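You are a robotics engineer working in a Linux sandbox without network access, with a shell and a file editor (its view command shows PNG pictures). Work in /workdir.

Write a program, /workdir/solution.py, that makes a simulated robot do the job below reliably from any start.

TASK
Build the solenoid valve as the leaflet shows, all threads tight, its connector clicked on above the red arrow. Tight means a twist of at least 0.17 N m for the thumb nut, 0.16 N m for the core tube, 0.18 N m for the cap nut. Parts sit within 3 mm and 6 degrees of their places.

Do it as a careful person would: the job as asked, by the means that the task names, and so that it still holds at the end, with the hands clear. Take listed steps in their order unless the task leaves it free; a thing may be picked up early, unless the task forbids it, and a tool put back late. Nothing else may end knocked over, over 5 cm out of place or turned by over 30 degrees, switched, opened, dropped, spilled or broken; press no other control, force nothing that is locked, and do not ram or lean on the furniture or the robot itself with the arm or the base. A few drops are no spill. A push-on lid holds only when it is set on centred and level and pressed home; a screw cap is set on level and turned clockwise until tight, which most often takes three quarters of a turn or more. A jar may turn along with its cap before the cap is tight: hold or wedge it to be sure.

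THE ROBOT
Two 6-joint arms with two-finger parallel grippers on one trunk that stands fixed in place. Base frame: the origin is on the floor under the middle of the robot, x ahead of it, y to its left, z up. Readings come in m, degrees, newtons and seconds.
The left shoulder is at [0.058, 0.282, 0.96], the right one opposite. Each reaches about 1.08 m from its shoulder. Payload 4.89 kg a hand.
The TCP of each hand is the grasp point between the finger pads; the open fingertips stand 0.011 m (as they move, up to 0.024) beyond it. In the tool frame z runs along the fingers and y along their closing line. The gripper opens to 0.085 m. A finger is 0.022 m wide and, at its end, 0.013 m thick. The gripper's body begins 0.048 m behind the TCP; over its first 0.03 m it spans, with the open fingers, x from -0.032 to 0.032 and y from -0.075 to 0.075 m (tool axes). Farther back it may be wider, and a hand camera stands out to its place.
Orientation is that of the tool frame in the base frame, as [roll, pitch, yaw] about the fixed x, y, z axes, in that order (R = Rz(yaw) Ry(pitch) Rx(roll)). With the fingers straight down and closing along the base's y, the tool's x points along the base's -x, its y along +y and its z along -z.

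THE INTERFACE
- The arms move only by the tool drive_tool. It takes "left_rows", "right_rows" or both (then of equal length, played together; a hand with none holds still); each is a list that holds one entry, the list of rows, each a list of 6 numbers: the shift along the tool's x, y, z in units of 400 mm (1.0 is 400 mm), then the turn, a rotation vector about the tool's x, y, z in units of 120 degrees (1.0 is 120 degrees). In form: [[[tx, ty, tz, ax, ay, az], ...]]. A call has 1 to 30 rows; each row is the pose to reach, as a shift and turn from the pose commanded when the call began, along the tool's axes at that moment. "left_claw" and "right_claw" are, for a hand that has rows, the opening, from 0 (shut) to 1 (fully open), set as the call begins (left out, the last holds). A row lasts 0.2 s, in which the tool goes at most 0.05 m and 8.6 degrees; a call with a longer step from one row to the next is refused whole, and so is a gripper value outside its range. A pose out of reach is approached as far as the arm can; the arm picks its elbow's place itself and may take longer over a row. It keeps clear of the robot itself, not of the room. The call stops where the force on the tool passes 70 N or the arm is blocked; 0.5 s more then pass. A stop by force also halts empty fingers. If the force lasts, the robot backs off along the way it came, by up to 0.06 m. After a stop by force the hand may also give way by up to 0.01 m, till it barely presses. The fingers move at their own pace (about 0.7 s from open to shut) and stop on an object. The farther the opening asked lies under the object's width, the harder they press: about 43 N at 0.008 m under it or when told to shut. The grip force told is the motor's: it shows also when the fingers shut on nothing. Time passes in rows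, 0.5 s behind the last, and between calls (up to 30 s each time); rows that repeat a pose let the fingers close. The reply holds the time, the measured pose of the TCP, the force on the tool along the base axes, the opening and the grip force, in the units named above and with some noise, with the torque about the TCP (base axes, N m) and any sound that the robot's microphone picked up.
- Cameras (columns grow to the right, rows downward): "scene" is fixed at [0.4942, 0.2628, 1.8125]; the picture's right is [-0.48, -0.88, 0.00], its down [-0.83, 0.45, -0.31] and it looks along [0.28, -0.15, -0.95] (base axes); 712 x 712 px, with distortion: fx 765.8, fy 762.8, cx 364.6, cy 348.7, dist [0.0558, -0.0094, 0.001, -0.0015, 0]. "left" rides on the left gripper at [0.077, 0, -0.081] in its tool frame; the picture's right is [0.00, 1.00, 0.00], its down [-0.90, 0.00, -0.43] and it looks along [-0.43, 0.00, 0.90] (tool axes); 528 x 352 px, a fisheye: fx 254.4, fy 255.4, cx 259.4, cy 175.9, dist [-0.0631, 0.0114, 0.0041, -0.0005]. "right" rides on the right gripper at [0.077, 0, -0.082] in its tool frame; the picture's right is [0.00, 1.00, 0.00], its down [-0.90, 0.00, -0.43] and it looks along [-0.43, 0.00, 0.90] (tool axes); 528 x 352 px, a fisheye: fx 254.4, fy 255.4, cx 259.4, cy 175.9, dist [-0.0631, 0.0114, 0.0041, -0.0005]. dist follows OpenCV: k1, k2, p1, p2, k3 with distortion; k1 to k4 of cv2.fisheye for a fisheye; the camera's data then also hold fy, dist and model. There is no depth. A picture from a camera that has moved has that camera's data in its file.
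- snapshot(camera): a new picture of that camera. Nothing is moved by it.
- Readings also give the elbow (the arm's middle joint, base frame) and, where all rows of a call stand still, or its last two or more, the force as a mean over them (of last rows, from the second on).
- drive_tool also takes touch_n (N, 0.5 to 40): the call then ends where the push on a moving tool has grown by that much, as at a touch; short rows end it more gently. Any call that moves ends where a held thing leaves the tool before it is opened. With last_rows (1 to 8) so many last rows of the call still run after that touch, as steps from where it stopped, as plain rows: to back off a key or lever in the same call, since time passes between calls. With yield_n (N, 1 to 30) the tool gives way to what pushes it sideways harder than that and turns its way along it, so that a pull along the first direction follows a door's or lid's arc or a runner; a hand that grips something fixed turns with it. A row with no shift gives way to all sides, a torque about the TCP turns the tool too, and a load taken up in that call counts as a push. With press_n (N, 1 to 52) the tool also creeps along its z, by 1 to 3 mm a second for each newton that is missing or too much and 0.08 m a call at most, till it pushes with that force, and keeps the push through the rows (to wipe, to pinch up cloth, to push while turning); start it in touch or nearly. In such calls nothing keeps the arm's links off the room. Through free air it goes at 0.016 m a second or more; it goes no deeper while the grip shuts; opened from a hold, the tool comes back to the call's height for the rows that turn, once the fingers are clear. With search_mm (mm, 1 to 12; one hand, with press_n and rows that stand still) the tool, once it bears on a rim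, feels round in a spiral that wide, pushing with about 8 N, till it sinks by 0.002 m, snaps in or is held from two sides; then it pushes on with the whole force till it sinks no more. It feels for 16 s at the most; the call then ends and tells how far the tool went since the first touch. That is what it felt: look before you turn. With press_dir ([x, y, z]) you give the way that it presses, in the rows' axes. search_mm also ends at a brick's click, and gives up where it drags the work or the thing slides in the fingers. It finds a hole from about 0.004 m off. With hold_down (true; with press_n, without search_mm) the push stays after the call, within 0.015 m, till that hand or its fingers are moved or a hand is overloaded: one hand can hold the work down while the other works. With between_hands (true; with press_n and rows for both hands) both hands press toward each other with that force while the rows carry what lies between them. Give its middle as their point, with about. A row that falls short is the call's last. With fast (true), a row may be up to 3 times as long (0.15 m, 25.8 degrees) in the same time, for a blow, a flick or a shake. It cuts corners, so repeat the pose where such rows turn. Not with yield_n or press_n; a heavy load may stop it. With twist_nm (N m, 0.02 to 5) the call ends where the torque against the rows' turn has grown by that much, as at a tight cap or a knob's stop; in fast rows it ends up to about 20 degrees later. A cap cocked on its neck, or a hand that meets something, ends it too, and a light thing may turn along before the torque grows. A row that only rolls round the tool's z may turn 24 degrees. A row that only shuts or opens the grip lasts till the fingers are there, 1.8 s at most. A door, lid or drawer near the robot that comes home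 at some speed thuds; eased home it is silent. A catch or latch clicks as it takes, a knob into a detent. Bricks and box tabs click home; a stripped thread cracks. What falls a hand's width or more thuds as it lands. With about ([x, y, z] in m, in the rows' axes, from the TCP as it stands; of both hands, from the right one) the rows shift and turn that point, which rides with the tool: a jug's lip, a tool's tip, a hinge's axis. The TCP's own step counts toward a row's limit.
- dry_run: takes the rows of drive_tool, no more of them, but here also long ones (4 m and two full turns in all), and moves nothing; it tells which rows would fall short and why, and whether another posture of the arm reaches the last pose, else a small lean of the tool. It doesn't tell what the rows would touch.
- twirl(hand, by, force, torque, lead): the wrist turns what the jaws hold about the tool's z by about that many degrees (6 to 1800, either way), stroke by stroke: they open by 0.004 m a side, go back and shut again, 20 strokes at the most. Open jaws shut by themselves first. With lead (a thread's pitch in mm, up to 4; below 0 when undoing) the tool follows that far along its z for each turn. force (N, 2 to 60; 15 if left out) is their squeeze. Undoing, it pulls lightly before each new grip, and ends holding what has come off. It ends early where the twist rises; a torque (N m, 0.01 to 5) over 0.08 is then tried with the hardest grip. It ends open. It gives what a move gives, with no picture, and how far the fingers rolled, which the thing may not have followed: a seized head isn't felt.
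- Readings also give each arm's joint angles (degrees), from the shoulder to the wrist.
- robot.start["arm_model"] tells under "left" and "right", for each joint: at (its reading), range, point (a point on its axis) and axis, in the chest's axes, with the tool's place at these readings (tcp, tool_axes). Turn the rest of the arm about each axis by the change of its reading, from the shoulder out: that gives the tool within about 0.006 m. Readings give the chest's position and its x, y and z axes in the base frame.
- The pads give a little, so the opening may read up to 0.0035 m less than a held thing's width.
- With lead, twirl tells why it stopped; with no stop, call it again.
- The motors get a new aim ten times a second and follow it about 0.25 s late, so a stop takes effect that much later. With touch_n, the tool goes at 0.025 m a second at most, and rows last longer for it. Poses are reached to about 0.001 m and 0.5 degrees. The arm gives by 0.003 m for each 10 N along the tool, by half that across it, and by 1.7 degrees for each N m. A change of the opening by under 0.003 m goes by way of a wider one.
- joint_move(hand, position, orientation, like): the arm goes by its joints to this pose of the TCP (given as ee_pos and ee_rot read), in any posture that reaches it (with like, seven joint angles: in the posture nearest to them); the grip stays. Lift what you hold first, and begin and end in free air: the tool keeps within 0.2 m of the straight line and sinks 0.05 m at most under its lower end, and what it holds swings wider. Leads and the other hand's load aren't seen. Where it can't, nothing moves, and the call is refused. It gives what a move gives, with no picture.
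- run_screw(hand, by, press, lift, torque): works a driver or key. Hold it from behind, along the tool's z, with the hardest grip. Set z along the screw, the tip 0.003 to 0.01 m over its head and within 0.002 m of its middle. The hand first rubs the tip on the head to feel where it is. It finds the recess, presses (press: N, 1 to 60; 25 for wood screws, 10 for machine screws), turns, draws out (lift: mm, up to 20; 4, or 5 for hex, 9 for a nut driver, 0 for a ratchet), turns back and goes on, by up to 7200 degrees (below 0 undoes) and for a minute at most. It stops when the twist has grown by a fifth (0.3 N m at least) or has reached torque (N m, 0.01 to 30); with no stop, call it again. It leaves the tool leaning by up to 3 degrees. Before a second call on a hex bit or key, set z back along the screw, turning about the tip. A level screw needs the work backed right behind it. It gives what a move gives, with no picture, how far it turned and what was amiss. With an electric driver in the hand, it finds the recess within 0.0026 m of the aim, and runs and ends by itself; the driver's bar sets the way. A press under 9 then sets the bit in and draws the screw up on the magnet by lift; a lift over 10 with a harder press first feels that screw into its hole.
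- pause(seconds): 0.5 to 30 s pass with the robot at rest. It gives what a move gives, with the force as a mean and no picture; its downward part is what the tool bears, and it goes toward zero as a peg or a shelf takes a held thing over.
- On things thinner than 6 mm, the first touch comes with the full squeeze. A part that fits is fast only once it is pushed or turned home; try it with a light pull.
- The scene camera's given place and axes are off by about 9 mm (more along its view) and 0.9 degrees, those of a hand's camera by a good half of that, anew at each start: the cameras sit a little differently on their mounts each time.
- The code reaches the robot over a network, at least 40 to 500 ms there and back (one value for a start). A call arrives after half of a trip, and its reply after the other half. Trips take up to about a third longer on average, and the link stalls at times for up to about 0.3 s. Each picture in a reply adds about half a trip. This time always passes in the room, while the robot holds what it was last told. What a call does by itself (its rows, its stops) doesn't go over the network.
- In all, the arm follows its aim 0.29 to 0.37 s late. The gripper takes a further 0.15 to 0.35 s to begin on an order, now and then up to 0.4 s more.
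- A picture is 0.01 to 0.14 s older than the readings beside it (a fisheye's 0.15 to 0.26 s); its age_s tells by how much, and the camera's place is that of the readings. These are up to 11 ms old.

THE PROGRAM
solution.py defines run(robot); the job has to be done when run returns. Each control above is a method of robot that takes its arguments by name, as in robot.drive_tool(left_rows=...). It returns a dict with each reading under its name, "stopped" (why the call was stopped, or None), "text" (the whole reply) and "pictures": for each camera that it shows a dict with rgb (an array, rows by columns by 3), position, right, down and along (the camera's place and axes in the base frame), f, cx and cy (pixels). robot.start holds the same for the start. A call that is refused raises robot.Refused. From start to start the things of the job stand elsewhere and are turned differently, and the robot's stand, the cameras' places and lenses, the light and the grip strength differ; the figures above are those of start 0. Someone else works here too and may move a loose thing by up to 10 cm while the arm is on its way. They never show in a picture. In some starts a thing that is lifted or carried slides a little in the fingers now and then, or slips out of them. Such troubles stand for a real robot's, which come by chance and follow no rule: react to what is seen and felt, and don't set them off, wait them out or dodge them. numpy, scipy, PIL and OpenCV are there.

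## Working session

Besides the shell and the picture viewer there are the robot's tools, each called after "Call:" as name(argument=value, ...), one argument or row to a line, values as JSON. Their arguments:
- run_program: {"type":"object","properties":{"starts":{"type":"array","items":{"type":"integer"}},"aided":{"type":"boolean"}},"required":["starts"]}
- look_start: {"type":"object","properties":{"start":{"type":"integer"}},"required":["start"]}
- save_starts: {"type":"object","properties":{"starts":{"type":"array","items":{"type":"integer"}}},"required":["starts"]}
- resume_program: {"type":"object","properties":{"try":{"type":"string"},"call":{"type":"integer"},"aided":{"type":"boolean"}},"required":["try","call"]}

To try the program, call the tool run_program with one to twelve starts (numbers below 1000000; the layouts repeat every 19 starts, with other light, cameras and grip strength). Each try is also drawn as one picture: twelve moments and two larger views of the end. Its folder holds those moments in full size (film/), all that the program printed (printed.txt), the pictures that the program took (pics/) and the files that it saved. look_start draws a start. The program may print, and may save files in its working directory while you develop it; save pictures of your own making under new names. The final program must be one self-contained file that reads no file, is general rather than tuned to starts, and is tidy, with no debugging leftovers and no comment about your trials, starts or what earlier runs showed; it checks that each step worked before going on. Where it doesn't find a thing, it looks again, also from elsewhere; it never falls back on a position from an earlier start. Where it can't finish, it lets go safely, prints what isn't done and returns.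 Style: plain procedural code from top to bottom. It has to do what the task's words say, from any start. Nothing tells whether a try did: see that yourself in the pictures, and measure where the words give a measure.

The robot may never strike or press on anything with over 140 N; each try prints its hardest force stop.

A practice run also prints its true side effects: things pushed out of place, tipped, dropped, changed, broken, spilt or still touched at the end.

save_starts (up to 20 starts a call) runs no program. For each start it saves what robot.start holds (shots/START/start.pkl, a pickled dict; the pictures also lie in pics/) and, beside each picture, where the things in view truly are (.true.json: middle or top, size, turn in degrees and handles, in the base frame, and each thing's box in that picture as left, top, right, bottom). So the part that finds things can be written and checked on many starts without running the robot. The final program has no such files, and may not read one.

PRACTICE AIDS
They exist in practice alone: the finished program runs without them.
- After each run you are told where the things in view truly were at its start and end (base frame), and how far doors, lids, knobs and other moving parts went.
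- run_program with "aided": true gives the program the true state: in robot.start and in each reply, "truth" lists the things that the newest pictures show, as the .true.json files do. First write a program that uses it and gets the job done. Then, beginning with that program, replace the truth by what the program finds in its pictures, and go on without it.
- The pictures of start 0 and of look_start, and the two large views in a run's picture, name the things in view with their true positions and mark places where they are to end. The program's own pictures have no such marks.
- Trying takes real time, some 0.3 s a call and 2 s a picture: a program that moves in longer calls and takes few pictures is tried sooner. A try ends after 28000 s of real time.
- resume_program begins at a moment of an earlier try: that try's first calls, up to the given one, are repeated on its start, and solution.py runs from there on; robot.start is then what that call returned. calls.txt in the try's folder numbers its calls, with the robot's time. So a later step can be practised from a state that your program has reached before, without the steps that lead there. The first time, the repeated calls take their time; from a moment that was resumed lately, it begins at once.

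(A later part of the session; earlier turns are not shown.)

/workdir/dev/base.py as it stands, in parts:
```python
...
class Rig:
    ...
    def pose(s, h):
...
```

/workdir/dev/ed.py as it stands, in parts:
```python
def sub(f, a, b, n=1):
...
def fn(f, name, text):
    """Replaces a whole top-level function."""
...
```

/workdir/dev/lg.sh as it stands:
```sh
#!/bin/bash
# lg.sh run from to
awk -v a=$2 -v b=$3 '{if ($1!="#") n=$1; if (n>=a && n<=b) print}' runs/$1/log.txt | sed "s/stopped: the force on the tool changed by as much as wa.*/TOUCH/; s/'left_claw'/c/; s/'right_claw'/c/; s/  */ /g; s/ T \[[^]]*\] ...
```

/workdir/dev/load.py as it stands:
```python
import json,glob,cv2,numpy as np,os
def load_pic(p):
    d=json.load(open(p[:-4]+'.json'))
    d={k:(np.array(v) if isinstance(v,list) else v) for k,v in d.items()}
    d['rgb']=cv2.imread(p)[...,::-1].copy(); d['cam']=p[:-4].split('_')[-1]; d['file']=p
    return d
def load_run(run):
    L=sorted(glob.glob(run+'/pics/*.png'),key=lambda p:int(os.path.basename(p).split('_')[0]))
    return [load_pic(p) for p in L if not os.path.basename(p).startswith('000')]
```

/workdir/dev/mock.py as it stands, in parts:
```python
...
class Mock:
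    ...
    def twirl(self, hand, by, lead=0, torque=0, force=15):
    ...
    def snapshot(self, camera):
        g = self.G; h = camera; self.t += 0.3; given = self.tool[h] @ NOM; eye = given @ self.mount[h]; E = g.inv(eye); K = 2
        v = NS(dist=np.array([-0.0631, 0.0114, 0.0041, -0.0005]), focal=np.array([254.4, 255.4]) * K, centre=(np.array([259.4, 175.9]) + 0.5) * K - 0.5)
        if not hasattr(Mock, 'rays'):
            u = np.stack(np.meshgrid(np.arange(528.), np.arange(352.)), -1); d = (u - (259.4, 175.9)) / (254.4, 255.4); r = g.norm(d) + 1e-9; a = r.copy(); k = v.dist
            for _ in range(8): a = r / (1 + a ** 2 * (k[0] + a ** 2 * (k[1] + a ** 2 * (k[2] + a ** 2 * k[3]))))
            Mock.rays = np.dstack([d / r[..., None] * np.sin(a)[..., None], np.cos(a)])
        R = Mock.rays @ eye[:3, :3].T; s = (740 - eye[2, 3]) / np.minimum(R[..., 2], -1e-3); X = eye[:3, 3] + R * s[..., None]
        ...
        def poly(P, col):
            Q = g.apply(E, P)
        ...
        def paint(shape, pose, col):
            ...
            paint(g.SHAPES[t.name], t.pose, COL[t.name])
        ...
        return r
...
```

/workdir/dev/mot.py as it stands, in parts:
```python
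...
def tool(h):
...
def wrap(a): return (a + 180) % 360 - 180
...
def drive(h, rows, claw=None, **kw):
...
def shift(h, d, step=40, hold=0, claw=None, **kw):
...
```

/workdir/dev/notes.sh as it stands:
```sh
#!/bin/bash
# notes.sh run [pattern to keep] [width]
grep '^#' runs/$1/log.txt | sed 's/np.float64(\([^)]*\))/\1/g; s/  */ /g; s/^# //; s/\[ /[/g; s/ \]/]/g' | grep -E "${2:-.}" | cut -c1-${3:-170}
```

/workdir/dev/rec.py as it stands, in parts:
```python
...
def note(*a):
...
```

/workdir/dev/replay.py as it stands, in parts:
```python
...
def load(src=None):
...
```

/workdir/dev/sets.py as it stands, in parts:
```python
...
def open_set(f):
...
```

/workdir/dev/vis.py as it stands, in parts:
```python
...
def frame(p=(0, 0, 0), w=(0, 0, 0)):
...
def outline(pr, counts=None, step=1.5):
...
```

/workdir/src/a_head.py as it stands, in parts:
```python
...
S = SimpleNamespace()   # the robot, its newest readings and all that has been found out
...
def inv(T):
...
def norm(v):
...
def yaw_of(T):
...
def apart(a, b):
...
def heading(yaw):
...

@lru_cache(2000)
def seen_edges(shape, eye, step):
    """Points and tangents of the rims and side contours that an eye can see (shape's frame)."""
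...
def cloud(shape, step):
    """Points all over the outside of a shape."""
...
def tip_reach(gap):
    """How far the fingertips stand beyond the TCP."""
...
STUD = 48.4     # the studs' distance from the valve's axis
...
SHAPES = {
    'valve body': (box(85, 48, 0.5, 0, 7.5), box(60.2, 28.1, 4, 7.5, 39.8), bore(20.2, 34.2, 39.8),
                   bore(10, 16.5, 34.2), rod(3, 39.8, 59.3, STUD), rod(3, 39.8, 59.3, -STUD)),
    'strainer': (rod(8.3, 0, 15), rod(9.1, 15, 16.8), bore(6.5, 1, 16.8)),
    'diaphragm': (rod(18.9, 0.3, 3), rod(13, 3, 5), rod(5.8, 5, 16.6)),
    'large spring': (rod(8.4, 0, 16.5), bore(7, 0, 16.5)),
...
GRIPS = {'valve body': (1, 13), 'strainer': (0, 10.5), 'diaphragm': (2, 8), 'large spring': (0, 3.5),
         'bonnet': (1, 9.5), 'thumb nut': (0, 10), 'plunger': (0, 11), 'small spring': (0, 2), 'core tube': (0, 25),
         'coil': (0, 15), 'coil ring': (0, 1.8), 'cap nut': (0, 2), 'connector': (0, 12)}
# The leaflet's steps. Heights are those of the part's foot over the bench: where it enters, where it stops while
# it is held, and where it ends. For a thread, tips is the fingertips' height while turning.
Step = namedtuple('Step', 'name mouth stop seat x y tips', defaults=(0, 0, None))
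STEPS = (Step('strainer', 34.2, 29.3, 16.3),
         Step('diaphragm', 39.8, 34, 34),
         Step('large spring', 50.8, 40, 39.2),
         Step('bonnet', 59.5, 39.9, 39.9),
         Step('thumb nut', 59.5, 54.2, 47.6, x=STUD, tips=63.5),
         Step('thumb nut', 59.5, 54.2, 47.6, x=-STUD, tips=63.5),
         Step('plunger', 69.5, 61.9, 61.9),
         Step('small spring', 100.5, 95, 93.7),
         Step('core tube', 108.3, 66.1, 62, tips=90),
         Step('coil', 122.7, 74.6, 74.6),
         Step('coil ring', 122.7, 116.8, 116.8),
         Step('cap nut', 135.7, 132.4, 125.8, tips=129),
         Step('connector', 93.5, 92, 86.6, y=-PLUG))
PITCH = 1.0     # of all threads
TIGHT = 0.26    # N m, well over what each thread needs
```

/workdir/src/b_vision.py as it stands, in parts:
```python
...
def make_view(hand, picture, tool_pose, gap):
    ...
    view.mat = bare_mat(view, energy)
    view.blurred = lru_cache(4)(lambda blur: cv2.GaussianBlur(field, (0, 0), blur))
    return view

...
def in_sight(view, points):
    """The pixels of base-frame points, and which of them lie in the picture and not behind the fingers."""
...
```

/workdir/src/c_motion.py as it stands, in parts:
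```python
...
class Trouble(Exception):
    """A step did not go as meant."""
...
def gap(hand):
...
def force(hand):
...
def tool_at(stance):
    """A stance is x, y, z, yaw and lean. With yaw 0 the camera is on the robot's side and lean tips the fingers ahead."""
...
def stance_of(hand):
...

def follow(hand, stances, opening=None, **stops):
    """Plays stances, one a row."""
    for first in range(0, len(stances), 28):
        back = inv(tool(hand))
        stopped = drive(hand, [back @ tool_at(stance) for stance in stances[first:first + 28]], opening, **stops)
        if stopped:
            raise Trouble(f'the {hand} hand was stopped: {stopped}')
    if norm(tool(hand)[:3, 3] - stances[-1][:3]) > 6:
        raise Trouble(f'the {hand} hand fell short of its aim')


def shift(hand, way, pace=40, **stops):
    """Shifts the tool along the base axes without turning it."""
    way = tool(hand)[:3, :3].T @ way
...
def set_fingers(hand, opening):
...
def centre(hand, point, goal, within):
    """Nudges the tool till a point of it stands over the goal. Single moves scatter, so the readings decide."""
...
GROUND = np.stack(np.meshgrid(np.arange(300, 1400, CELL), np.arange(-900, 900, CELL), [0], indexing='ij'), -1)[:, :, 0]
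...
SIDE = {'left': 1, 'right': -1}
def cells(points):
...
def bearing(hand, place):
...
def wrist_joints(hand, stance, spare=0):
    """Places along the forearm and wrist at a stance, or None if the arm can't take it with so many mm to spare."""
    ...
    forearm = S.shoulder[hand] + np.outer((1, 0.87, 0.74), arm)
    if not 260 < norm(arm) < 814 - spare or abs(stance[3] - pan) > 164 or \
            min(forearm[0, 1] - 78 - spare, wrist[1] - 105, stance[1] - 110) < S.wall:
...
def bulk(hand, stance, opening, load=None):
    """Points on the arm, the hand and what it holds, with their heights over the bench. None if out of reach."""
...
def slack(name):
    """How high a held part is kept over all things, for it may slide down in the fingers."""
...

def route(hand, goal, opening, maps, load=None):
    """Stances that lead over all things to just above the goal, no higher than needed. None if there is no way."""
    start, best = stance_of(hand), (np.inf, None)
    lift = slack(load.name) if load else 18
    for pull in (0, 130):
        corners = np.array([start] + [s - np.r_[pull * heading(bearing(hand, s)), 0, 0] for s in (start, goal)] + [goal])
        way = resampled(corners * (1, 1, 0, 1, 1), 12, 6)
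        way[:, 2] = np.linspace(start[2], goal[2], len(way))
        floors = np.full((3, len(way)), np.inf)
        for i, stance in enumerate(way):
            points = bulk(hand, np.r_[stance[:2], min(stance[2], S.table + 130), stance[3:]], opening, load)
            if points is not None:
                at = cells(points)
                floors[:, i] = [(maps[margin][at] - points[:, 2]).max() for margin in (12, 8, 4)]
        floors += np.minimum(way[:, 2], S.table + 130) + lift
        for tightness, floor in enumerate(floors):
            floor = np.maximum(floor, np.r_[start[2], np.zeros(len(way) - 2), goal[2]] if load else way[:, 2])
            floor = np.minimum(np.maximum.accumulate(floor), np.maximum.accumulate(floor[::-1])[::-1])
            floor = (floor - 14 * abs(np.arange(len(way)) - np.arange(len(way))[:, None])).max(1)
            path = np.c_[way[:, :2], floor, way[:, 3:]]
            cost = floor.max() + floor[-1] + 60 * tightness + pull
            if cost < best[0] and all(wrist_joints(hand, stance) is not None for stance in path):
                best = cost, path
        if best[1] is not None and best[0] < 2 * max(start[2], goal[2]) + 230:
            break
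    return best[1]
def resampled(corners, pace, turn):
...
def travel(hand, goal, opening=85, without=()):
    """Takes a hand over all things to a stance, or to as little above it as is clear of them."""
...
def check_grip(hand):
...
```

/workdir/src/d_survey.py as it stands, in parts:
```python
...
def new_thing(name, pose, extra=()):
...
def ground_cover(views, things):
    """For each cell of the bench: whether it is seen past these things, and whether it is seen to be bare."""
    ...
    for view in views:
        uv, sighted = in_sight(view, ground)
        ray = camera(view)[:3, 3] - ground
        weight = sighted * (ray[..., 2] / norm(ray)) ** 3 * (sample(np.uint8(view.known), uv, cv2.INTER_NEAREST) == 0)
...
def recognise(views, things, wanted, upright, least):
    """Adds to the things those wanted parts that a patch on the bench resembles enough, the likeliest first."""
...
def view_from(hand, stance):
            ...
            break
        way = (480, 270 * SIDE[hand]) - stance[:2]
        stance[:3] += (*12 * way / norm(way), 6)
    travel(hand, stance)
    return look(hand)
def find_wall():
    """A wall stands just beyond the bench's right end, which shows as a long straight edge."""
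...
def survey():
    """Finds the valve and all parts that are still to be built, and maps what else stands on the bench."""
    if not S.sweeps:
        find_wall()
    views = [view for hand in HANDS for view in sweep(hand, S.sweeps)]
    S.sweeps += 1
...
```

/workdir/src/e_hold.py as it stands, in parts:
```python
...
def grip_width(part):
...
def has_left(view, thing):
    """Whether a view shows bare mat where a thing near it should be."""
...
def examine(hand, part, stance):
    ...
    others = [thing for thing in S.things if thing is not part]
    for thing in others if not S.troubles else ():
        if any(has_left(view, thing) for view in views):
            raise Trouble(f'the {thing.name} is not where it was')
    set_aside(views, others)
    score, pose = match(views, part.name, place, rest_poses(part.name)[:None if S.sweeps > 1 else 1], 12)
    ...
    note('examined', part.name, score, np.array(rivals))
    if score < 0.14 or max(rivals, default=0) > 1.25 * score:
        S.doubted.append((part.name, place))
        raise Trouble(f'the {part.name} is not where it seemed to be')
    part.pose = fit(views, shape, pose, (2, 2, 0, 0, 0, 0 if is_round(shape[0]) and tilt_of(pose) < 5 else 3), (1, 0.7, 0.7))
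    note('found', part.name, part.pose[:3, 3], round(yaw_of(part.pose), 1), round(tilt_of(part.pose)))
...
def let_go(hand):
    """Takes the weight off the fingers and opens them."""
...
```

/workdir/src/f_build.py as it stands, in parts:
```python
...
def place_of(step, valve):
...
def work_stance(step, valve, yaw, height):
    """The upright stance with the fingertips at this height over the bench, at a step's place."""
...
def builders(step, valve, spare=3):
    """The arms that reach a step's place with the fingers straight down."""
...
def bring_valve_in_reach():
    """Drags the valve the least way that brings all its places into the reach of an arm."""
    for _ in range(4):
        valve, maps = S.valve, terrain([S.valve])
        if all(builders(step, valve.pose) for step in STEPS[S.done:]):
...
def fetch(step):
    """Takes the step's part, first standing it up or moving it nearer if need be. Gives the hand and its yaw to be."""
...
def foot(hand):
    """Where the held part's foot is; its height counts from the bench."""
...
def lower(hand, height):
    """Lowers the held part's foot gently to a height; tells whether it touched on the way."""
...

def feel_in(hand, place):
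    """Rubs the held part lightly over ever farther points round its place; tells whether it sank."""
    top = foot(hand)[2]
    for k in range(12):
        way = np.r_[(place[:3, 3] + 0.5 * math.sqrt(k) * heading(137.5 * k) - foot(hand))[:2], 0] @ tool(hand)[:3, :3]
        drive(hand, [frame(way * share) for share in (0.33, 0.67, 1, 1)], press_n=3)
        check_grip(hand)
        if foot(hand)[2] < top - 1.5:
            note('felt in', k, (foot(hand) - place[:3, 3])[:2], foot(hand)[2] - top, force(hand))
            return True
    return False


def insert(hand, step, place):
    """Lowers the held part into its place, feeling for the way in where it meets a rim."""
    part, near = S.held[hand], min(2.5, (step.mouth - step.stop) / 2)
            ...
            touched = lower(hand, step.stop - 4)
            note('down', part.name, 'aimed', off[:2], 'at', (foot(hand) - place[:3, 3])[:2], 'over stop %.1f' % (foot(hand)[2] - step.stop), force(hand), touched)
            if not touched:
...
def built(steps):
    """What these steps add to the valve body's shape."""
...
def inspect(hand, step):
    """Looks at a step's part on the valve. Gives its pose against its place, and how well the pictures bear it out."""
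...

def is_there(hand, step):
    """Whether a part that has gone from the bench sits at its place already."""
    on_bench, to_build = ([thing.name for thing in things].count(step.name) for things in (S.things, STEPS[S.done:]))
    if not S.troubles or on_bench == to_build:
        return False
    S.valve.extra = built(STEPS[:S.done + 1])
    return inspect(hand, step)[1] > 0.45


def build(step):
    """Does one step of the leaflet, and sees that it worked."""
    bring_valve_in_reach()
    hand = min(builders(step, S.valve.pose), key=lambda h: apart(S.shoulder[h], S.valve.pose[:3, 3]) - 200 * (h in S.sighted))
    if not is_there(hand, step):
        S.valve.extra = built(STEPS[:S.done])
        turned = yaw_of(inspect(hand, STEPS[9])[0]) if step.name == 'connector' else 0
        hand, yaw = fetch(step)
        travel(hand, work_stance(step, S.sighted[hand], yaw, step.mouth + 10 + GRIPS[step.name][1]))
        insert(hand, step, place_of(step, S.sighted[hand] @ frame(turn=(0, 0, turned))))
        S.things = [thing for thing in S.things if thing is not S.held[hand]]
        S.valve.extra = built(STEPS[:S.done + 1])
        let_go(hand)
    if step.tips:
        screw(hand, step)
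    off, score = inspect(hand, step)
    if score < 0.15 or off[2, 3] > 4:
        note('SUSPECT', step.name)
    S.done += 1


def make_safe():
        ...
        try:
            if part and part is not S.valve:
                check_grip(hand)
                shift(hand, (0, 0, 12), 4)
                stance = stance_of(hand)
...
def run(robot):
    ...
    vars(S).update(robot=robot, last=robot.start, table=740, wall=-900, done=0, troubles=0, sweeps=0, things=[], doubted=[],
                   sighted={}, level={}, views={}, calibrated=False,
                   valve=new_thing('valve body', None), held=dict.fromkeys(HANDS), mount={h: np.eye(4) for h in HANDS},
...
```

```bash
cd /workdir && for r in 20 22 27 29 32; do echo == $r; dev/notes.sh 016_start$r '\] (down|felt)' 120 | sed 's/ True$//; s/over stop/ov/; s/^\[[0-9]* [0-9]*s\] //; s/down //' | paste -sd'|' | fold -w 4000; done
```

```text
== 20
strainer aimed [0.01 0.35] at [1.01 0.44] ov 1.1 [-1. 0. 0.8] True |diaphragm aimed [0.33 -0.02] at [-0.27 -0.12] ov -0.1 [1.1 1.1 1.4] True |large spring aimed [0.03 0.09] at [-0.17 -0.21] ov -0.9 [0.3 0.5 0.3] True |bonnet aimed [0.29 -0.19] at [-0.07 -0.33] ov 4.3 [-0.4 1.7 -5.4] True |felt in 2 [0.29 -0.49] -3.9 [1.8 1.9 -4.] |bonnet aimed [0.29 -0.19] at [0.39 -0.49] ov 0.3 [0.1 0.9 -2.7] True |thumb nut aimed [0.19 -0.13] at [0.52 -0.19] ov 5.3 [0.9 1.4 -0.7] True |thumb nut aimed [0.1 0.2] at [0.94 0.84] ov 0.2 [1. 1.2 0.2] True |thumb nut aimed [-0.13 0.07] at [-0.12 0.13] ov -0.0 [0. -0.2 1.1] True |plunger aimed [0.06 0.16] at [-0.04 -0.74] ov 0.4 [0.4 -1. -0.1] True |small spring aimed [0.01 -0.25] at [0.11 -0.15] ov -1.6 [-0.1 0.1 0.2] True |core tube aimed [-0.14 -0.14] at [0.12 -0.59] ov 0.3 [1.5 0.4 -1.8] True 
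== 22
strainer aimed [-0.2 -0.1] at [0.09 -0.86] ov 0.6 [0.6 -0.3 1.2] True |diaphragm aimed [0.3 0.06] at [-0.65 0.18] ov 0.1 [1.1 0. 0.7] True |large spring aimed [-0.15 -0.41] at [-0.35 0.69] ov 10.2 [0.1 -0.2 1.3] True |felt in 1 [0.05 -0.41] -4.3 [-0.1 -0.5 -0.6] |large spring aimed [-0.15 -0.41] at [-0.25 0.39] ov -1.2 [-0.8 -0.2 0.3] True |bonnet aimed [0.08 0.12] at [0.47 -0.24] ov 6.2 [0. 0.1 -5.3] True |felt in 0 [-0.23 0.26] -2.4 [-1.3 1.1 -2.1] |bonnet aimed [0.08 0.12] at [-0.23 0.36] ov 3.6 [0. -0.1 -2.8] True |bonnet aimed [-0.3 -0.2] at [-0.03 0.23] ov 14.6 [-0.4 -0.4 -5.4] True |felt in 0 [0.06 0.07] -3.8 [-0.7 -0.5 -4.6] |bonnet aimed [-0.3 -0.2] at [0.34 -0.11] ov 9.2 [-3.4 -1.1 -4.5] True |felt in 1 [0.25 0.41] -2.0 [-1.1 -0.5 -3.7] |bonnet aimed [-0.3 -0.2] at [0.19 0.92] ov 3.8 [-1.3 -0.2 -2.9] True |felt in 3 [-0.11 0.04] -1.6 [-3.4 2.5 -2.5] |bonnet aimed [-0.3 -0.2] at [0.13 -0.35] ov 0.8 [0.1 0.4 -3.6] True |thumb nut aimed [0.08 -0.02] at [-0.62 -0.12] ov 3.4 [-0.1 0.1 0.] True |thumb nut aimed [-0.01 -0.52] at [0.29 0.08] ov -0.0 [-0.7 0. 0.5] True |thumb nut aimed [0.3 0.22] at [0.1 1.02] ov 0.3 [-0.5 -0.5 0.8] True |plunger aimed [-0.09 0.33] at [0.11 0.23] ov 0.1 [-0.1 -0.1 0.9] True |small spring aimed [-0.22 -0.17] at [-0.42 -0.37] ov -1.2 [-0.1 0.2 1.] True |core tube aimed [-0.19 0.26] at [0.53 -0.07] ov -0.0 [0.7 -0.4 0.4] True |coil aimed [0.1 0.23] at [-0.1 -0.07] ov 0.4 [0. 0. -1.6] True |coil ring aimed [0.32 0.22] at [0.62 -0.18] ov 4.7 [0.3 -0.2 0.1] True |felt in 0 [0.51 -0.09] -1.5 [1.8 -1.1 0.4] |coil ring aimed [0.32 0.22] at [0.41 -0.39] ov 0.3 [4.6 0.2 -0.7] True |cap nut aimed [-0.1 0.03] at [0.65 -0.54] ov 1.5 [-0.1 -1.8 0.2] True |connector aimed [0.1 -0.16] at [0.36 0.14] ov 0.2 [1. 0. 1.1] True 
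== 27
strainer aimed [-0.16 0.07] at [0.24 0.07] ov -0.2 [-0.2 0.5 0.] True |diaphragm aimed [-0.15 -0.28] at [0.15 -0.38] ov 0.2 [-0.5 -0.1 1.1] True |large spring aimed [0.29 -0.26] at [0.29 0.24] ov -1.3 [-1.1 0.7 0.5] True |bonnet aimed [0.27 -0.25] at [0.27 0.15] ov -0.0 [0.4 0.5 -4.9] True |thumb nut aimed [0.24 0.23] at [-0.03 -0.22] ov -0.7 [-0.2 -1. 0.2] True |thumb nut aimed [0.01 -0.18] at [-0.19 -0.28] ov -0.1 [0.9 -0.1 0.7] True |plunger aimed [0.47 0.09] at [0.21 -0.16] ov 1.1 [0.7 0.1 0.9] True |small spring aimed [-0.24 0.32] at [-0.04 -0.08] ov -1.2 [-0.1 -0.6 0.9] True |core tube aimed [0.04 -0.03] at [-0.22 0.13] ov 0.2 [0.1 0.6 0.9] True |coil aimed [-0.48 0.17] at [0.05 0.26] ov 0.6 [-0.4 -0.2 -1.7] True |coil ring aimed [-0.36 -0.23] at [0.14 -0.13] ov 0.2 [0.1 -0.3 -0.5] True |cap nut aimed [0.42 0.24] at [0.02 -0.26] ov 1.0 [-0.2 -0.8 -0.3] True |connector aimed [-0.14 0.18] at [-1.63 0.66] ov 0.8 [-3.7 0.4 -0.4] True 
== 29
strainer aimed [-0.32 0.04] at [-0.22 -0.26] ov 5.0 [-0.2 -0.3 0.4] True |felt in 1 [0.28 0.64] -2.4 [-0.3 0.4 0.3] |strainer aimed [-0.32 0.04] at [0.18 0.64] ov 2.2 [0.3 -0.4 2.] True |diaphragm aimed [0.07 -0.38] at [-0.18 -0.36] ov 0.1 [0.2 -0.5 -0.1] True |large spring aimed [0.15 0.26] at [0.05 -0.14] ov -1.5 [-0.3 0.6 1.5] True |bonnet aimed [-0.13 0.15] at [0.17 -0.35] ov 0.6 [-0.5 0.5 -4.4] True |thumb nut aimed [-0.13 0.34] at [-0.13 0.64] ov 0.2 [0. 0.6 -0.1] True |thumb nut aimed [0.18 -0.18] at [0.06 0.48] ov 0.4 [-0.4 0.6 0.3] True 
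== 32
strainer aimed [0.11 -0.2] at [0.01 -0.2] ov 1.1 [-0.1 0.2 1.1] True |diaphragm aimed [0.04 0.47] at [0.14 -0.53] ov 0.3 [-0.8 0.7 1.] True |large spring aimed [-0. -0.1] at [-1.21 0.25] ov -1.3 [0.6 -1.1 0.6] True |bonnet aimed [0.25 -0.35] at [0.71 0.08] ov 18.8 [-1. 1.2 -4.1] True |felt in 0 [-0.16 0.42] -5.0 [0.4 1.5 -4.1] |bonnet aimed [0.25 -0.35] at [0.34 0.22] ov 13.6 [-0.4 1. -4.3] True |felt in 0 [-0.03 0.07] -3.5 [1. 3. -4.7] |bonnet aimed [0.25 -0.35] at [-0.25 0.28] ov 9.2 [2.2 1.6 -5.1] True |felt in 0 [0.35 -0.3] -1.71 [1.1 2.8 -3.5] |bonnet aimed [0.25 -0.35] at [0.02 0.09] ov 6.4 [1.6 2.8 -4.6] True |felt in 8 [0.71 -0.63] -1.6 [0.9 3.9 -3.7] |bonnet aimed [0. 0.14] at [-0.29 -0.26] ov 19.8 [-0.3 0.7 -5.] True |felt in 0 [-0.1 -0.26] -5.0 [-1. 0.2 -5.2] |bonnet aimed [0. 0.14] at [-0.19 0.14] ov 0.4 [0.2 1. -4.5] True |thumb nut aimed [0.23 0.15] at [-0.22 0.42] ov 0.0 [-0.1 0.9 -0.7] True |thumb nut aimed [0.12 -0.39] at [0.42 -0.39] ov 5.9 [0.2 0.4 0.5] True |felt in 0 [-0.08 0.41] -3.5 [-0.7 -0.5 -1.] |thumb nut aimed [0.12 -0.39] at [0.2 0.77] ov 0.0 [-1.4 0.4 0.3] True |plunger aimed [-0.2 -0.02] at [0.35 -0.28] ov 0.4 [-0.4 0.6 -0.4] True |small spring aimed [-0.35 0.31] at [0.05 0.21] ov -1.0 [-0.7 0. -0.2] True |core tube aimed [-0.22 0.24] at [-0.03 -0.18] ov 2.9 [0.8 0.5 -2.] True |felt in 0 [-0.06 -1.05] -2.9 [1.2 -4.8 -1.] |core tube aimed [-0.22 0.24] at [-0.06 -1.05] ov -0.0 [-0.7 -0.3 1.1] True |coil aimed [-0.06 0.21] at [-0.86 0.81] ov 49.5 [0.3 0.3 -1.5] True |felt in 0 [-0.46 -0.59] -4.3 [0.6 0.5 -1.8] |coil aimed [-0.06 0.21] at [-0.26 -0.89] ov 41.8 [-1. -0.1 -2.7] True |felt in 0 [-0.41 -0.71] -2.2 [-2.8 -3.2 0.5] |coil aimed [-0.06 0.21] at [-0.39 -0.75] ov 18.8 [-2.2 -3.6 -3.7] True |felt in 5 [-0.15 -0.06] -1.6 [-7.1 -10.3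 1.8] |coil aimed [-0.06 0.21] at [-0.26 -0.75] ov 16.8 [-1.5 -1.5 -0.2] True |felt in 1 [-0.45 -0.9] -1.9 [-4.3 -7.8 1.7] |coil aimed [0.03 -0.08] at [-0.17 -1.18] ov 14.9 [-0.9 -0.1 -2.2] True |felt in 1 [-0.68 -0.77] -2.3 [-6.3 -4.3 0.1] |coil aimed [0.03 -0.08] at [-0.83 -0.85] ov 3.1 [-2.9 -3.9 -3.6] True |felt in 7 [-0.11 -0.23] -1.8 [-9.6 -9.8 -0.7] |coil aimed [0.03 -0.08] at [-0.24 -0.39] ov 1.0 [-7. -6.4 -0.4] True |coil ring aimed [0.07 -0.18] at [-0.33 -0.18] ov 0.4 [-0.3 0.1 0.7] True |cap nut aimed [0.18 -0.38] at [0.24 0.47] ov 1.2 [0. 0.5 0.7] True |connector aimed [-0.41 -0.26] at [-0.19 -0.15] ov -0.0 [0.6 -0.8 0.6] True 
```

```bash
cd /workdir && dev/lg.sh 016_start24 7 14 190; dev/lg.sh 016_start24 29 33 190; dev/lg.sh 016_start24 54 58 190; dev/lg.sh 016_start21 11 15 190; dev/lg.sh 016_start32 608 613 190
```

```text
7 17.1 l {c: 1.0} 9 [161.8 -1.1 -2.2 0.2 0. -0.2] -> [659.7 358.4 902.4] [-179.7, -0.1, -89.7] F [0.26, -0.71, -0.27] g 85.2 0.0 
8 17.1 snap l 
9 20.1 l {c: 1.0} 9 [165.1 0.6 2.7 -0.3 -0.1 0.3] -> [659.6 194.8 896.5] [179.8, 0.3, -90.1] F [-0.14, -0.52, -0.08] g 85.2 0.0 
10 20.1 snap l 
11 23.1 l {c: 1.0} 9 [164.8 -0.7 -4.4 0.2 0.3 -0.1] -> [660.3 26. 904.9] [-179.9, -0.1, -90.1] F [0.06, -1.02, 0.38] g 85.2 0.0 
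# [11 23s] TROUBLE strainer the left hand fell short of its aim 
12 24.2 l 2 [ 0. -0. -10.1 0. 0. 0. ] -> [660.9 28. 914.6] [-179.9, -0.2, -90.1] F [-0.3, -1.4, 0.2] g 85.2 0.0 
13 28.5 l {c: 1.0} 16 [-351.4 231.4 -67. -0.2 -0.1 89.9] -> [430.5 380.7 979.2] [-179.8, -0.1, -179.8] F [-0.71, 0.67, 0.02] g 85.2 0.0 
14 31.9 r {c: 1.0} 13 [-309.9 60. 12.9 0. -0. -0. ] -> [ 741.7 -323.2 970.2] [180.0, 0.0, 180.0] F [0.66, 0.04, 0.17] g 85.2 0.0 
29 62.1 l {c: 1.0} 10 [188.9 0.4 0.6 0. -0. -0.2] -> [851.5 478.7 900.6] [180.0, 0.0, 89.8] F [0.07, 0.64, -0.06] g 85.2 0.1 
30 62.1 snap l 
31 66.8 l {c: 1.0} 17 [-100.2 -421.2 -79.4 -0. 0. -90.2] -> [434.8 376.7 978.1] [179.8, -0.2, -179.9] F [-0.92, -0.04, 0.12] g 85.2 0.1 
# [31 67s] TROUBLE strainer the left hand fell short of its aim 
32 70.3 r {c: 1.0} 13 [-311.1 56.7 13.3 0. -0. -0. ] -> [ 740.5 -319.1 966.3] [180.0, 0.0, 180.0] F [0.65, 0.17, 0.35] g 85.2 0.0 
33 70.3 snap r 
# [33 70s] wall -601.0 0.62 0.15 
54 115.3 r {c: 1.0} 8 [142.4 0.4 -4.4 0.3 0.2 0. ] -> [ 658.9 -170.5 898.6] [-179.9, 0.1, 90.0] F [0.11, 0.64, 0.09] g 85.2 0.0 
55 115.3 snap r 
56 118.2 r {c: 1.0} 8 [140.5 1.1 -1.6 -0.1 0.1 -0. ] -> [661.2 -35.4 902.9] [-179.9, 0.0, 90.0] F [-0.09, 0.71, 0.17] g 85.2 0.1 
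# [56 118s] TROUBLE strainer the right hand fell short of its aim 
57 119.4 r 2 [ 0. -0. -12.1 0. 0. 0. ] -> [661.4 -34.3 914.2] [-179.9, 0.0, 90.0] F [0.1, 0.9, 0.5] g 85.2 0.0 
58 121.2 l {c: 1.0} 5 [ 0.1 -2.8 1.2 0. 0.1 0.2] -> [430.8 379.2 980. ] [-179.7, -0.1, 179.8] F [0.09, -0.28, 0.07] g 85.2 0.2 
11 23.9 l {c: 1.0} 9 [162.1 0. -4.2 -0. 0.1 -0.1] -> [662.7 34.7 899.5] [-179.9, -0.1, -89.5] F [-0.15, -0.57, 0.0] g 85.3 0.1 
12 23.9 snap l 
13 30.9 l {c: 1.0} 28 [ -63.7 -187.9 -0.3 0.2 -0.2 -179.5] -> [849.4 95.7 904.9] [-179.7, -0.1, 89.7] F [-0.21, -0.16, 0.08] g 85.3 0.0 
# [13 31s] TROUBLE strainer the left hand fell short of its aim 
14 32.1 l 2 [ 0. -0.1 -10.1 0. 0. 0. ] -> [849.5 95.6 914.4] [-179.7, -0.1, 89.7] F [0.6, 0.9, -0.5] g 85.3 0.0 
15 37.0 l {c: 1.0} 19 [ 282.3 -421.3 -62.9 -0.2 -0.3 -90.3] -> [426.8 382.1 980.4] [-179.9, 0.0, -179.8] F [-0.75, 0.7, -0.37] g 85.3 0.0 
608 2760.1 l {'press_n': 14} 8 [0. 0. 0. 0. 0. 0.] -> [847.7 25.4 862.2] [-179.6, -0.2, -117.3] F [-0.32, -1.59, 10.16] g 26.0 26.7 heard: snap 
# [608 2760s] pressed 14 0.3 [-0.32 -1.59 10.16] ['heard: snap'] 
609 2762.5 l 2 [ 0. -0. -3. 0. 0. 0.] -> [847.7 25.4 862.2] [-179.7, -0.2, -117.3] F [-1.0, -1.6, 8.3] g 26.0 27.3 
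610 2765.9 l {c: 0.412} 3 [0. 0. 0. 0. 0. 0.] -> [847.8 25.4 862.3] [-179.7, -0.3, -117.3] F [0.07, -0.17, 0.13] g 35.0 0.1 
611 2770.0 l {c: 1.0} 9 [-20.4 -12. -13.2 -0.4 -0.2 35.3] -> [866.9 38.9 868.7] [179.8, -0.2, -152.5] F [0.06, 0.14, -0.05] g 84.9 0.0 
# [611 2770s] TROUBLE connector the left hand fell short of its aim 
612 2772.9 l 5 [ 0.2 0.2 -46.3 0. 0. 0. ] -> [866.5 38.9 915. ] [179.8, -0.2, -152.5] F [0.3, -0.9, 0.4] g 84.9 0.1 
613 2778.7 l {c: 1.0} 18 [-15.9 477.8 -3.4 0.3 -0. -87.5] -> [661.4 468.4 922.9] [-179.9, 0.1, -65.1] F [-0.28, 0.46, 0.4] g 84.9 0.1 
```

```bash
cd /workdir && grep -h "left the tool" runs/01[2-6]*/log.txt | grep -v '^#' | sed 's/  */ /g' | cut -c1-60,150-260 | head -12; cat > tmp/mem.py <<'EOF'
import sys, resource; sys.path.insert(0,'/workdir/dev')
from sets import *
import tools
tools.note=lambda *a:0
def rss(t): print(t, resource.getrusage(resource.RUSAGE_SELF).ru_maxrss//1024, 'MB', '%.0f s'%time.process_time(), flush=True)
rss('import')
views,loose=open_set('/workdir/tmp/set/015_start0_0006.pkl'); rss('views')
things=[]; wanted=[s.name for s in STEPS]
ground_cover(views,things); rss('cover')
recognise(views,things,['valve body'],True,0.25); rss('valve')
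recognise(views,things,wanted,True,0.35); rss('parts')
recognise(views,things[:1],[s.name for s in STEPS],False,0.16); rss('lying')
print(seen_edges.cache_info(), cloud.cache_info(), outline.cache_info())
EOF
OMP_NUM_THREADS=1 python3 tmp/mem.py
```

```text
243 902.8 drive r 22 [ 64.4 259.7 -84.1 -0.4 -0.1 0.4] -> [7stopped in row 20 (right hand): the held thing left the tool; the commanded pose is now the measured one 
137 344.4 drive l 27 [-261.2 -219.3 -84.5 -0. 0.2 -1.2] -> [.1 stopped in row 8 (left hand): the held thing left the tool; the commanded pose is now the measured one 
316 1086.4 drive l 25 [ -21. -298.7 -79.4 0.4 -0. 10.3] -> [.0 stopped in row 12 (left hand): the held thing left the tool; the commanded pose is now the measured one 
453 1731.2 drive l 25 [-228.9 -137.8 -161.7 -0.5 0.3 115.6] .3 0.0 stopped in row 8 (left hand): the held thing left the tool; the commanded pose is now the measured one 
import 99 MB 1 s
views 179 MB 2 s
cover 282 MB 5 s
valve 282 MB 14 s
parts 323 MB 38 s
lying 389 MB 173 s
CacheInfo(hits=6029, misses=25261, maxsize=2000, currsize=2000) CacheInfo(hits=940, misses=26, maxsize=None, currsize=26) CacheInfo(hits=175006, misses=757, maxsize=None, currsize=757)
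```

```bash
cd /workdir && cat > tmp/e1.py <<'EOF'
import sys; sys.path.insert(0,'/workdir/dev')
from ed import *
sub('a', "@lru_cache(2000)", "@lru_cache(400)")
sub('b', "lru_cache(4)(lambda", "lru_cache(2)(lambda")
sub('d', "        uv, sighted = in_sight(view, ground)\n", "        uv, sighted = map(np.concatenate, zip(*(in_sight(view, strip) for strip in np.array_split(ground, 20))))\n")
# steps
sub('a', """# it is held, and where it ends. For a thread, tips is the fingertips' height while turning.
Step = namedtuple('Step', 'name mouth stop seat x y tips', defaults=(0, 0, None))""",
"""# it is held, and where it ends. A thread needs a twist (N m); tips is the fingertips' height while it is run down,
# and rim their height on the part's widest rim.
Step = namedtuple('Step', 'name mouth stop seat x y twist tips rim', defaults=(0,) * 5)""")
sub('a', "x=STUD, tips=63.5)", "x=STUD, twist=0.17, tips=63.5, rim=59)")
sub('a', "x=-STUD, tips=63.5)", "x=-STUD, twist=0.17, tips=63.5, rim=59)")
sub('a', "62, tips=90)", "62, twist=0.16, tips=90, rim=67.5)")
sub('a', "125.8, tips=129)", "125.8, twist=0.18, tips=129, rim=128)")
sub('a', "TIGHT = 0.26    # N m, well over what each thread needs\n", "TIGHT = 0.26    # N m, well over what each thread needs\nDRAG = 3.2      # how far the coil turns along while the cap nut is tightened\n")
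fn('c', 'follow', '''
def follow(hand, stances, opening=None, **stops):
    """Plays stances, one a row."""
    for first in range(0, len(stances), 28):
        back = inv(tool(hand))
        stopped = drive(hand, [back @ tool_at(stance) for stance in stances[first:first + 28]], opening, **stops)
        if stopped:
            raise Trouble(f'the {hand} hand was stopped: {stopped}')
    if 5 < norm(tool(hand)[:3, 3] - stances[-1][:3]) < 20:
        shift(hand, stances[-1][:3] - tool(hand)[:3, 3], 4, touch_n=8)
    if norm(tool(hand)[:3, 3] - stances[-1][:3]) > 8:
        raise Trouble(f'the {hand} hand fell short of its aim')
''')
sub('c', "abs(stance[3] - pan) > 164 or", "abs(stance[3] - pan) > 164 - min(spare, 12) or")
sub('d', """        way = (480, 270 * SIDE[hand]) - stance[:2]
        stance[:3] += (*12 * way / norm(way), 6)
""", """        way, facing = (480, 270 * SIDE[hand]) - stance[:2], bearing(hand, stance) + 11 * SIDE[hand]
        stance[:3] += (*12 * way / norm(way), 6)
        stance[3] = np.clip(stance[3], facing - 150, facing + 150)
""")
sub('d', """    if not S.sweeps:
        find_wall()
""", """    if S.wall == GROUND[0, 0, 1]:
        find_wall()
""")
sub('e', """    for thing in others if not S.troubles else ():
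        if any(has_left(view, thing) for view in views):
            raise Trouble(f'the {thing.name} is not where it was')
""", """    for thing in others if not S.troubles else ():
        if any(has_left(view, thing) for view in views):
            raise Trouble(f'the {thing.name} is not where it was')
""")
sub('e', """    if score < 0.14 or max(rivals, default=0) > 1.25 * score:
        S.doubted.append((part.name, place))
        raise Trouble(f'the {part.name} is not where it seemed to be')
""", """    if score < 0.14 or max(rivals, default=0) > 1.25 * score or has_left(views[1], new_thing(part.name, pose)):
        S.doubted.append((part.name, place))
        raise Trouble(f'the {part.name} is not where it seemed to be')
""")
fn('c', 'route', '''
def route(hand, goal, opening, maps, load=None):
    """Stances that lead over all things to just above the goal, no higher than needed. None if there is no way.
    A load is carried round things where that keeps it lower."""
    start, best = stance_of(hand), (np.inf, None)
    lift, run = slack(load.name) if load else 18, goal - start
    across = np.r_[-run[1], run[0], 0, 0, 0] / 100
    for pull, bends in ((0, (0, 12, -12, 24, -24, 40, -40) if load and apart(start, goal) > 80 else (0,)), (130, (0,))):
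        for bend in bends:
            corners = np.array([start] + [s + share * run + bend * across - np.r_[pull * heading(bearing(hand, s)), 0, 0]
                                          for s, share in ((start, 0.25 * (not pull)), (goal, -0.25 * (not pull)))] + [goal])
            way = resampled(corners * (1, 1, 0, 1, 1), 12, 6)
            way[:, 2] = np.linspace(start[2], goal[2], len(way))
            for tightness, floor in enumerate(floors(hand, way, opening, maps, load) + lift):
                floor = np.maximum(floor, np.r_[start[2], np.zeros(len(way) - 2), goal[2]] if load else way[:, 2])
                floor = np.minimum(np.maximum.accumulate(floor), np.maximum.accumulate(floor[::-1])[::-1])
                floor = (floor - 14 * abs(np.arange(len(way)) - np.arange(len(way))[:, None])).max(1)
                path = np.c_[way[:, :2], floor, way[:, 3:]]
                cost = floor.max() + floor[-1] + floor.mean() + 90 * tightness + pull + abs(bend) / 4
                if cost < best[0] and all(wrist_joints(hand, stance) is not None for stance in path):
                    best = cost, path
        if best[0] < 3 * max(start[2], goal[2]) + 340:
            break
    return best[1]
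''')
sub('c', '''def route(hand,''', '''def floors(hand, way, opening, maps, load):
    """How low the tool may pass at each stance of a way, with a wide, a middling and a narrow margin round things."""
    found = np.full((3, len(way)), np.inf)
    for i, stance in enumerate(way):
        height = min(stance[2], S.table + 130)
        points = bulk(hand, np.r_[stance[:2], height, stance[3:]], opening, load)
        if points is not None:
            at = cells(points)
            found[:, i] = [height + (maps[margin][at] - points[:, 2]).max() for margin in (12, 8, 4)]
    return found


def route(hand,''')
fn('f', 'feel_in', '''
def feel_in(hand, place):
    """Rubs the held part lightly over ever farther points round its place, giving way where it is pushed aside.
    Tells whether it sank."""
    top = foot(hand)[2]
    for k in range(12):
        way, push = (place[:3, 3] + 0.5 * math.sqrt(k) * heading(137.5 * k) - foot(hand))[:2], force(hand)[:2]
        way = np.r_[way / 4 + push / 6 if norm(push) > 2.2 else way, 0] @ tool(hand)[:3, :3]
        drive(hand, [frame(way * share) for share in (0.33, 0.67, 1, 1)], press_n=3)
        check_grip(hand)
        if foot(hand)[2] < top - 1.5:
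            note('felt in', k, (foot(hand) - place[:3, 3])[:2], foot(hand)[2] - top, force(hand))
            return True
    return False
''')
sub('f', """        for _ in range(4):
            touched = lower(""", """        for _ in range(8):
            touched = lower(""")
fn('f', 'screw', '''
def tighten(hand, step):
    """Twists a part by its widest rim with the hardest grip; tells whether it stood the twist that it needs."""
    valve, width = S.sighted[hand], 2 * max(prism[2] for prism in SHAPES[step.name])
    facing = bearing(hand, valve[:3, 3]) + 9 * SIDE[hand]
    stance = work_stance(step, valve, facing + wrap(yaw_of(valve) + 15 - facing, 180), step.rim + tip_reach(width) - 24)
    for twist in (TIGHT, TIGHT, step.twist + 0.04, step.twist + 0.02, step.twist):
        follow(hand, resampled(np.array([stance_of(hand), np.r_[stance[:2], tool(hand)[2, 3], stance[3:]]]), 5, 7), width + 9)
        centre(hand, np.zeros(3), stance, 0.6)
        shift(hand, (0, 0, stance[2] - tool(hand)[2, 3]), 3, touch_n=5)
        set_fingers(hand, 0)
        gripped, before = abs(gap(hand) - width) < 3, stance_of(hand)[3]
        stopped = gripped and drive(hand, [frame(turn=(0, 0, angle + 1)) for angle in range(30)], twist_nm=twist)
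        note('tighten', step.name, twist, 'went %.1f' % (before - stance_of(hand)[3]), gap(hand), S.last[hand + '_finger_force'], force(hand), stopped)
        set_fingers(hand, width + 9)
        if stopped and 'torque grew' in stopped:
            return True
    return False


def screw(hand, step):
    """Runs the part down its thread and tightens it."""
    valve, turns = S.sighted[hand], (step.stop - step.seat) / PITCH
    goal = work_stance(step, valve, bearing(hand, valve[:3, 3]) + 9 * SIDE[hand], step.tips)
    if apart(tool(hand)[:3, 3], goal) > 3:
        travel(hand, goal, grip_width(new_thing(step.name, np.eye(4))) + 9)
    for turn in range(1, round(turns) + 4):
        if abs(goal[2] - tool(hand)[2, 3]) > 0.9:
            shift(hand, (0, 0, goal[2] - tool(hand)[2, 3]), 4, touch_n=6)
        centre(hand, np.zeros(3), goal, 0.6)
        S.last = S.robot.twirl(hand=hand, by=360, lead=PITCH, torque=TIGHT)
        stopped = S.last['stopped'] or ''
        if stopped or turn > turns:
            note('screwed', step.name, turn, S.last.get('fingers rolled'), stopped)
        if 'torque asked for' in stopped or (stopped or turn > turns) and tighten(hand, step):
            return
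    raise Trouble(f'the {step.name} does not get tight')
''')
fn('f', 'is_there', '''
def is_there(hand, step):
    """Whether a part that has gone from the bench sits at its place already."""
    on_bench, to_build = ([thing.name for thing in things].count(step.name) for things in (S.things, STEPS[S.done:]))
    if not S.troubles or on_bench == to_build:
        return False
    S.valve.extra = built(STEPS[:S.done + 1])
    return inspect(hand, step)[1] > (0.25 if S.placed else 0.45)
''')
fn('f', 'build', '''
def build(step):
    """Does one step of the leaflet, and sees that it worked."""
    bring_valve_in_reach()
    hand = min(builders(step, S.valve.pose), key=lambda h: apart(S.shoulder[h], S.valve.pose[:3, 3]) - 200 * (h in S.sighted))
    if not is_there(hand, step):
        S.valve.extra, S.placed = built(STEPS[:S.done]), False
        turned = yaw_of(inspect(hand, STEPS[9])[0]) if step.name == 'connector' else DRAG * (step.name == 'coil')
        hand, yaw = fetch(step)
        travel(hand, work_stance(step, S.sighted[hand], yaw, step.mouth + 10 + GRIPS[step.name][1]))
        insert(hand, step, place_of(step, S.sighted[hand] @ frame(turn=(0, 0, turned))))
        S.things = [thing for thing in S.things if thing is not S.held[hand]]
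        S.valve.extra, S.placed = built(STEPS[:S.done + 1]), True
        let_go(hand)
    if step.twist:
        screw(hand, step)
    off, score = inspect(hand, step)
    if score < 0.2 or off[2, 3] > 3.5:
        raise Trouble(f'the {step.name} does not sit in its place')
    S.done, S.placed = S.done + 1, False
''')
sub('f', "calibrated=False,", "calibrated=False, placed=False,")
sub('f', """            if part and part is not S.valve:
                check_grip(hand)
""", """            if part and gap(hand) < part.width - 3:
                S.held[hand] = None
            elif part and part is not S.valve:
""")
EOF
python3 tmp/e1.py && OMP_NUM_THREADS=1 python3 tmp/mem.py; cat dev/replay.py
```

```text
import 100 MB 1 s
views 179 MB 1 s
cover 249 MB 4 s
valve 252 MB 13 s
parts 278 MB 34 s
lying 301 MB 165 s
CacheInfo(hits=5899, misses=25391, maxsize=400, currsize=400) CacheInfo(hits=940, misses=26, maxsize=None, currsize=26) CacheInfo(hits=176113, misses=757, maxsize=None, currsize=757)
"""replay(run, upto=None, src=None): runs the code against a recorded try; returns its globals."""
import sys, glob, os, pickle, time, cv2, numpy as np
class Stop(BaseException): pass
def records(run):
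    out = []
    with open(glob.glob('/workdir/runs/%s/calls.pkl' % run)[0], 'rb') as f:
        while True:
            try: out.append(pickle.load(f))
            except (EOFError, pickle.UnpicklingError): return out
def decoded(r):
    r = dict(r); r['pictures'] = {c: dict(p, rgb=cv2.imdecode(p['rgb'], 1)) for c, p in r.get('pictures', {}).items()}
    return r
class Tape:
    class Refused(Exception): pass
    def __init__(self, run, upto):
        self.recs = records(run); self.start = decoded(self.recs[0][2]); self.i = 0; self.upto = upto or 10 ** 9; self.warned = 0
    def __getattr__(self, name):
        def call(**kw):
            self.i += 1
            if self.i >= len(self.recs) or self.i > self.upto: raise Stop('end of tape at %d' % self.i)
            n, k, r = self.recs[self.i]
            if n != name or set(k) != set(kw): raise Stop('diverged at %d: %s %s vs %s %s' % (self.i, name, list(kw), n, list(k)))
            for key in k:
                if 'rows' in key and abs(np.array(k[key][0][-1]) - kw[key][0][-1]).max() > 0.02 and self.warned < 3:
                    self.warned += 1; print('rows differ at', self.i)
            if 'refused' in r: raise self.Refused(r['refused'])
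            return decoded(r)
        return call
def load(src=None):
    text = open(src).read() if src else ''.join(open(f).read() for f in sorted(glob.glob('/workdir/src/*.py')) + ['/workdir/dev/rec.py'])
    open('/workdir/tmp/cur.py', 'w').write(text)
    G = {}; exec(compile(text, '/workdir/tmp/cur.py', 'exec'), G)
    return G
def replay(run, upto=None, src=None, G=None, show=True):
    G = G or load(src)
    if show: G['OUT'] = lambda a, text: print('[%d]' % G['S'].robot.n, text)
    try: G['_run'](G['Spy'](Tape(run, upto), False))
    except Stop as e: print(e)
    return G
if __name__ == '__main__':
    replay(sys.argv[1], int(sys.argv[2]) if len(sys.argv) > 2 else None)
```

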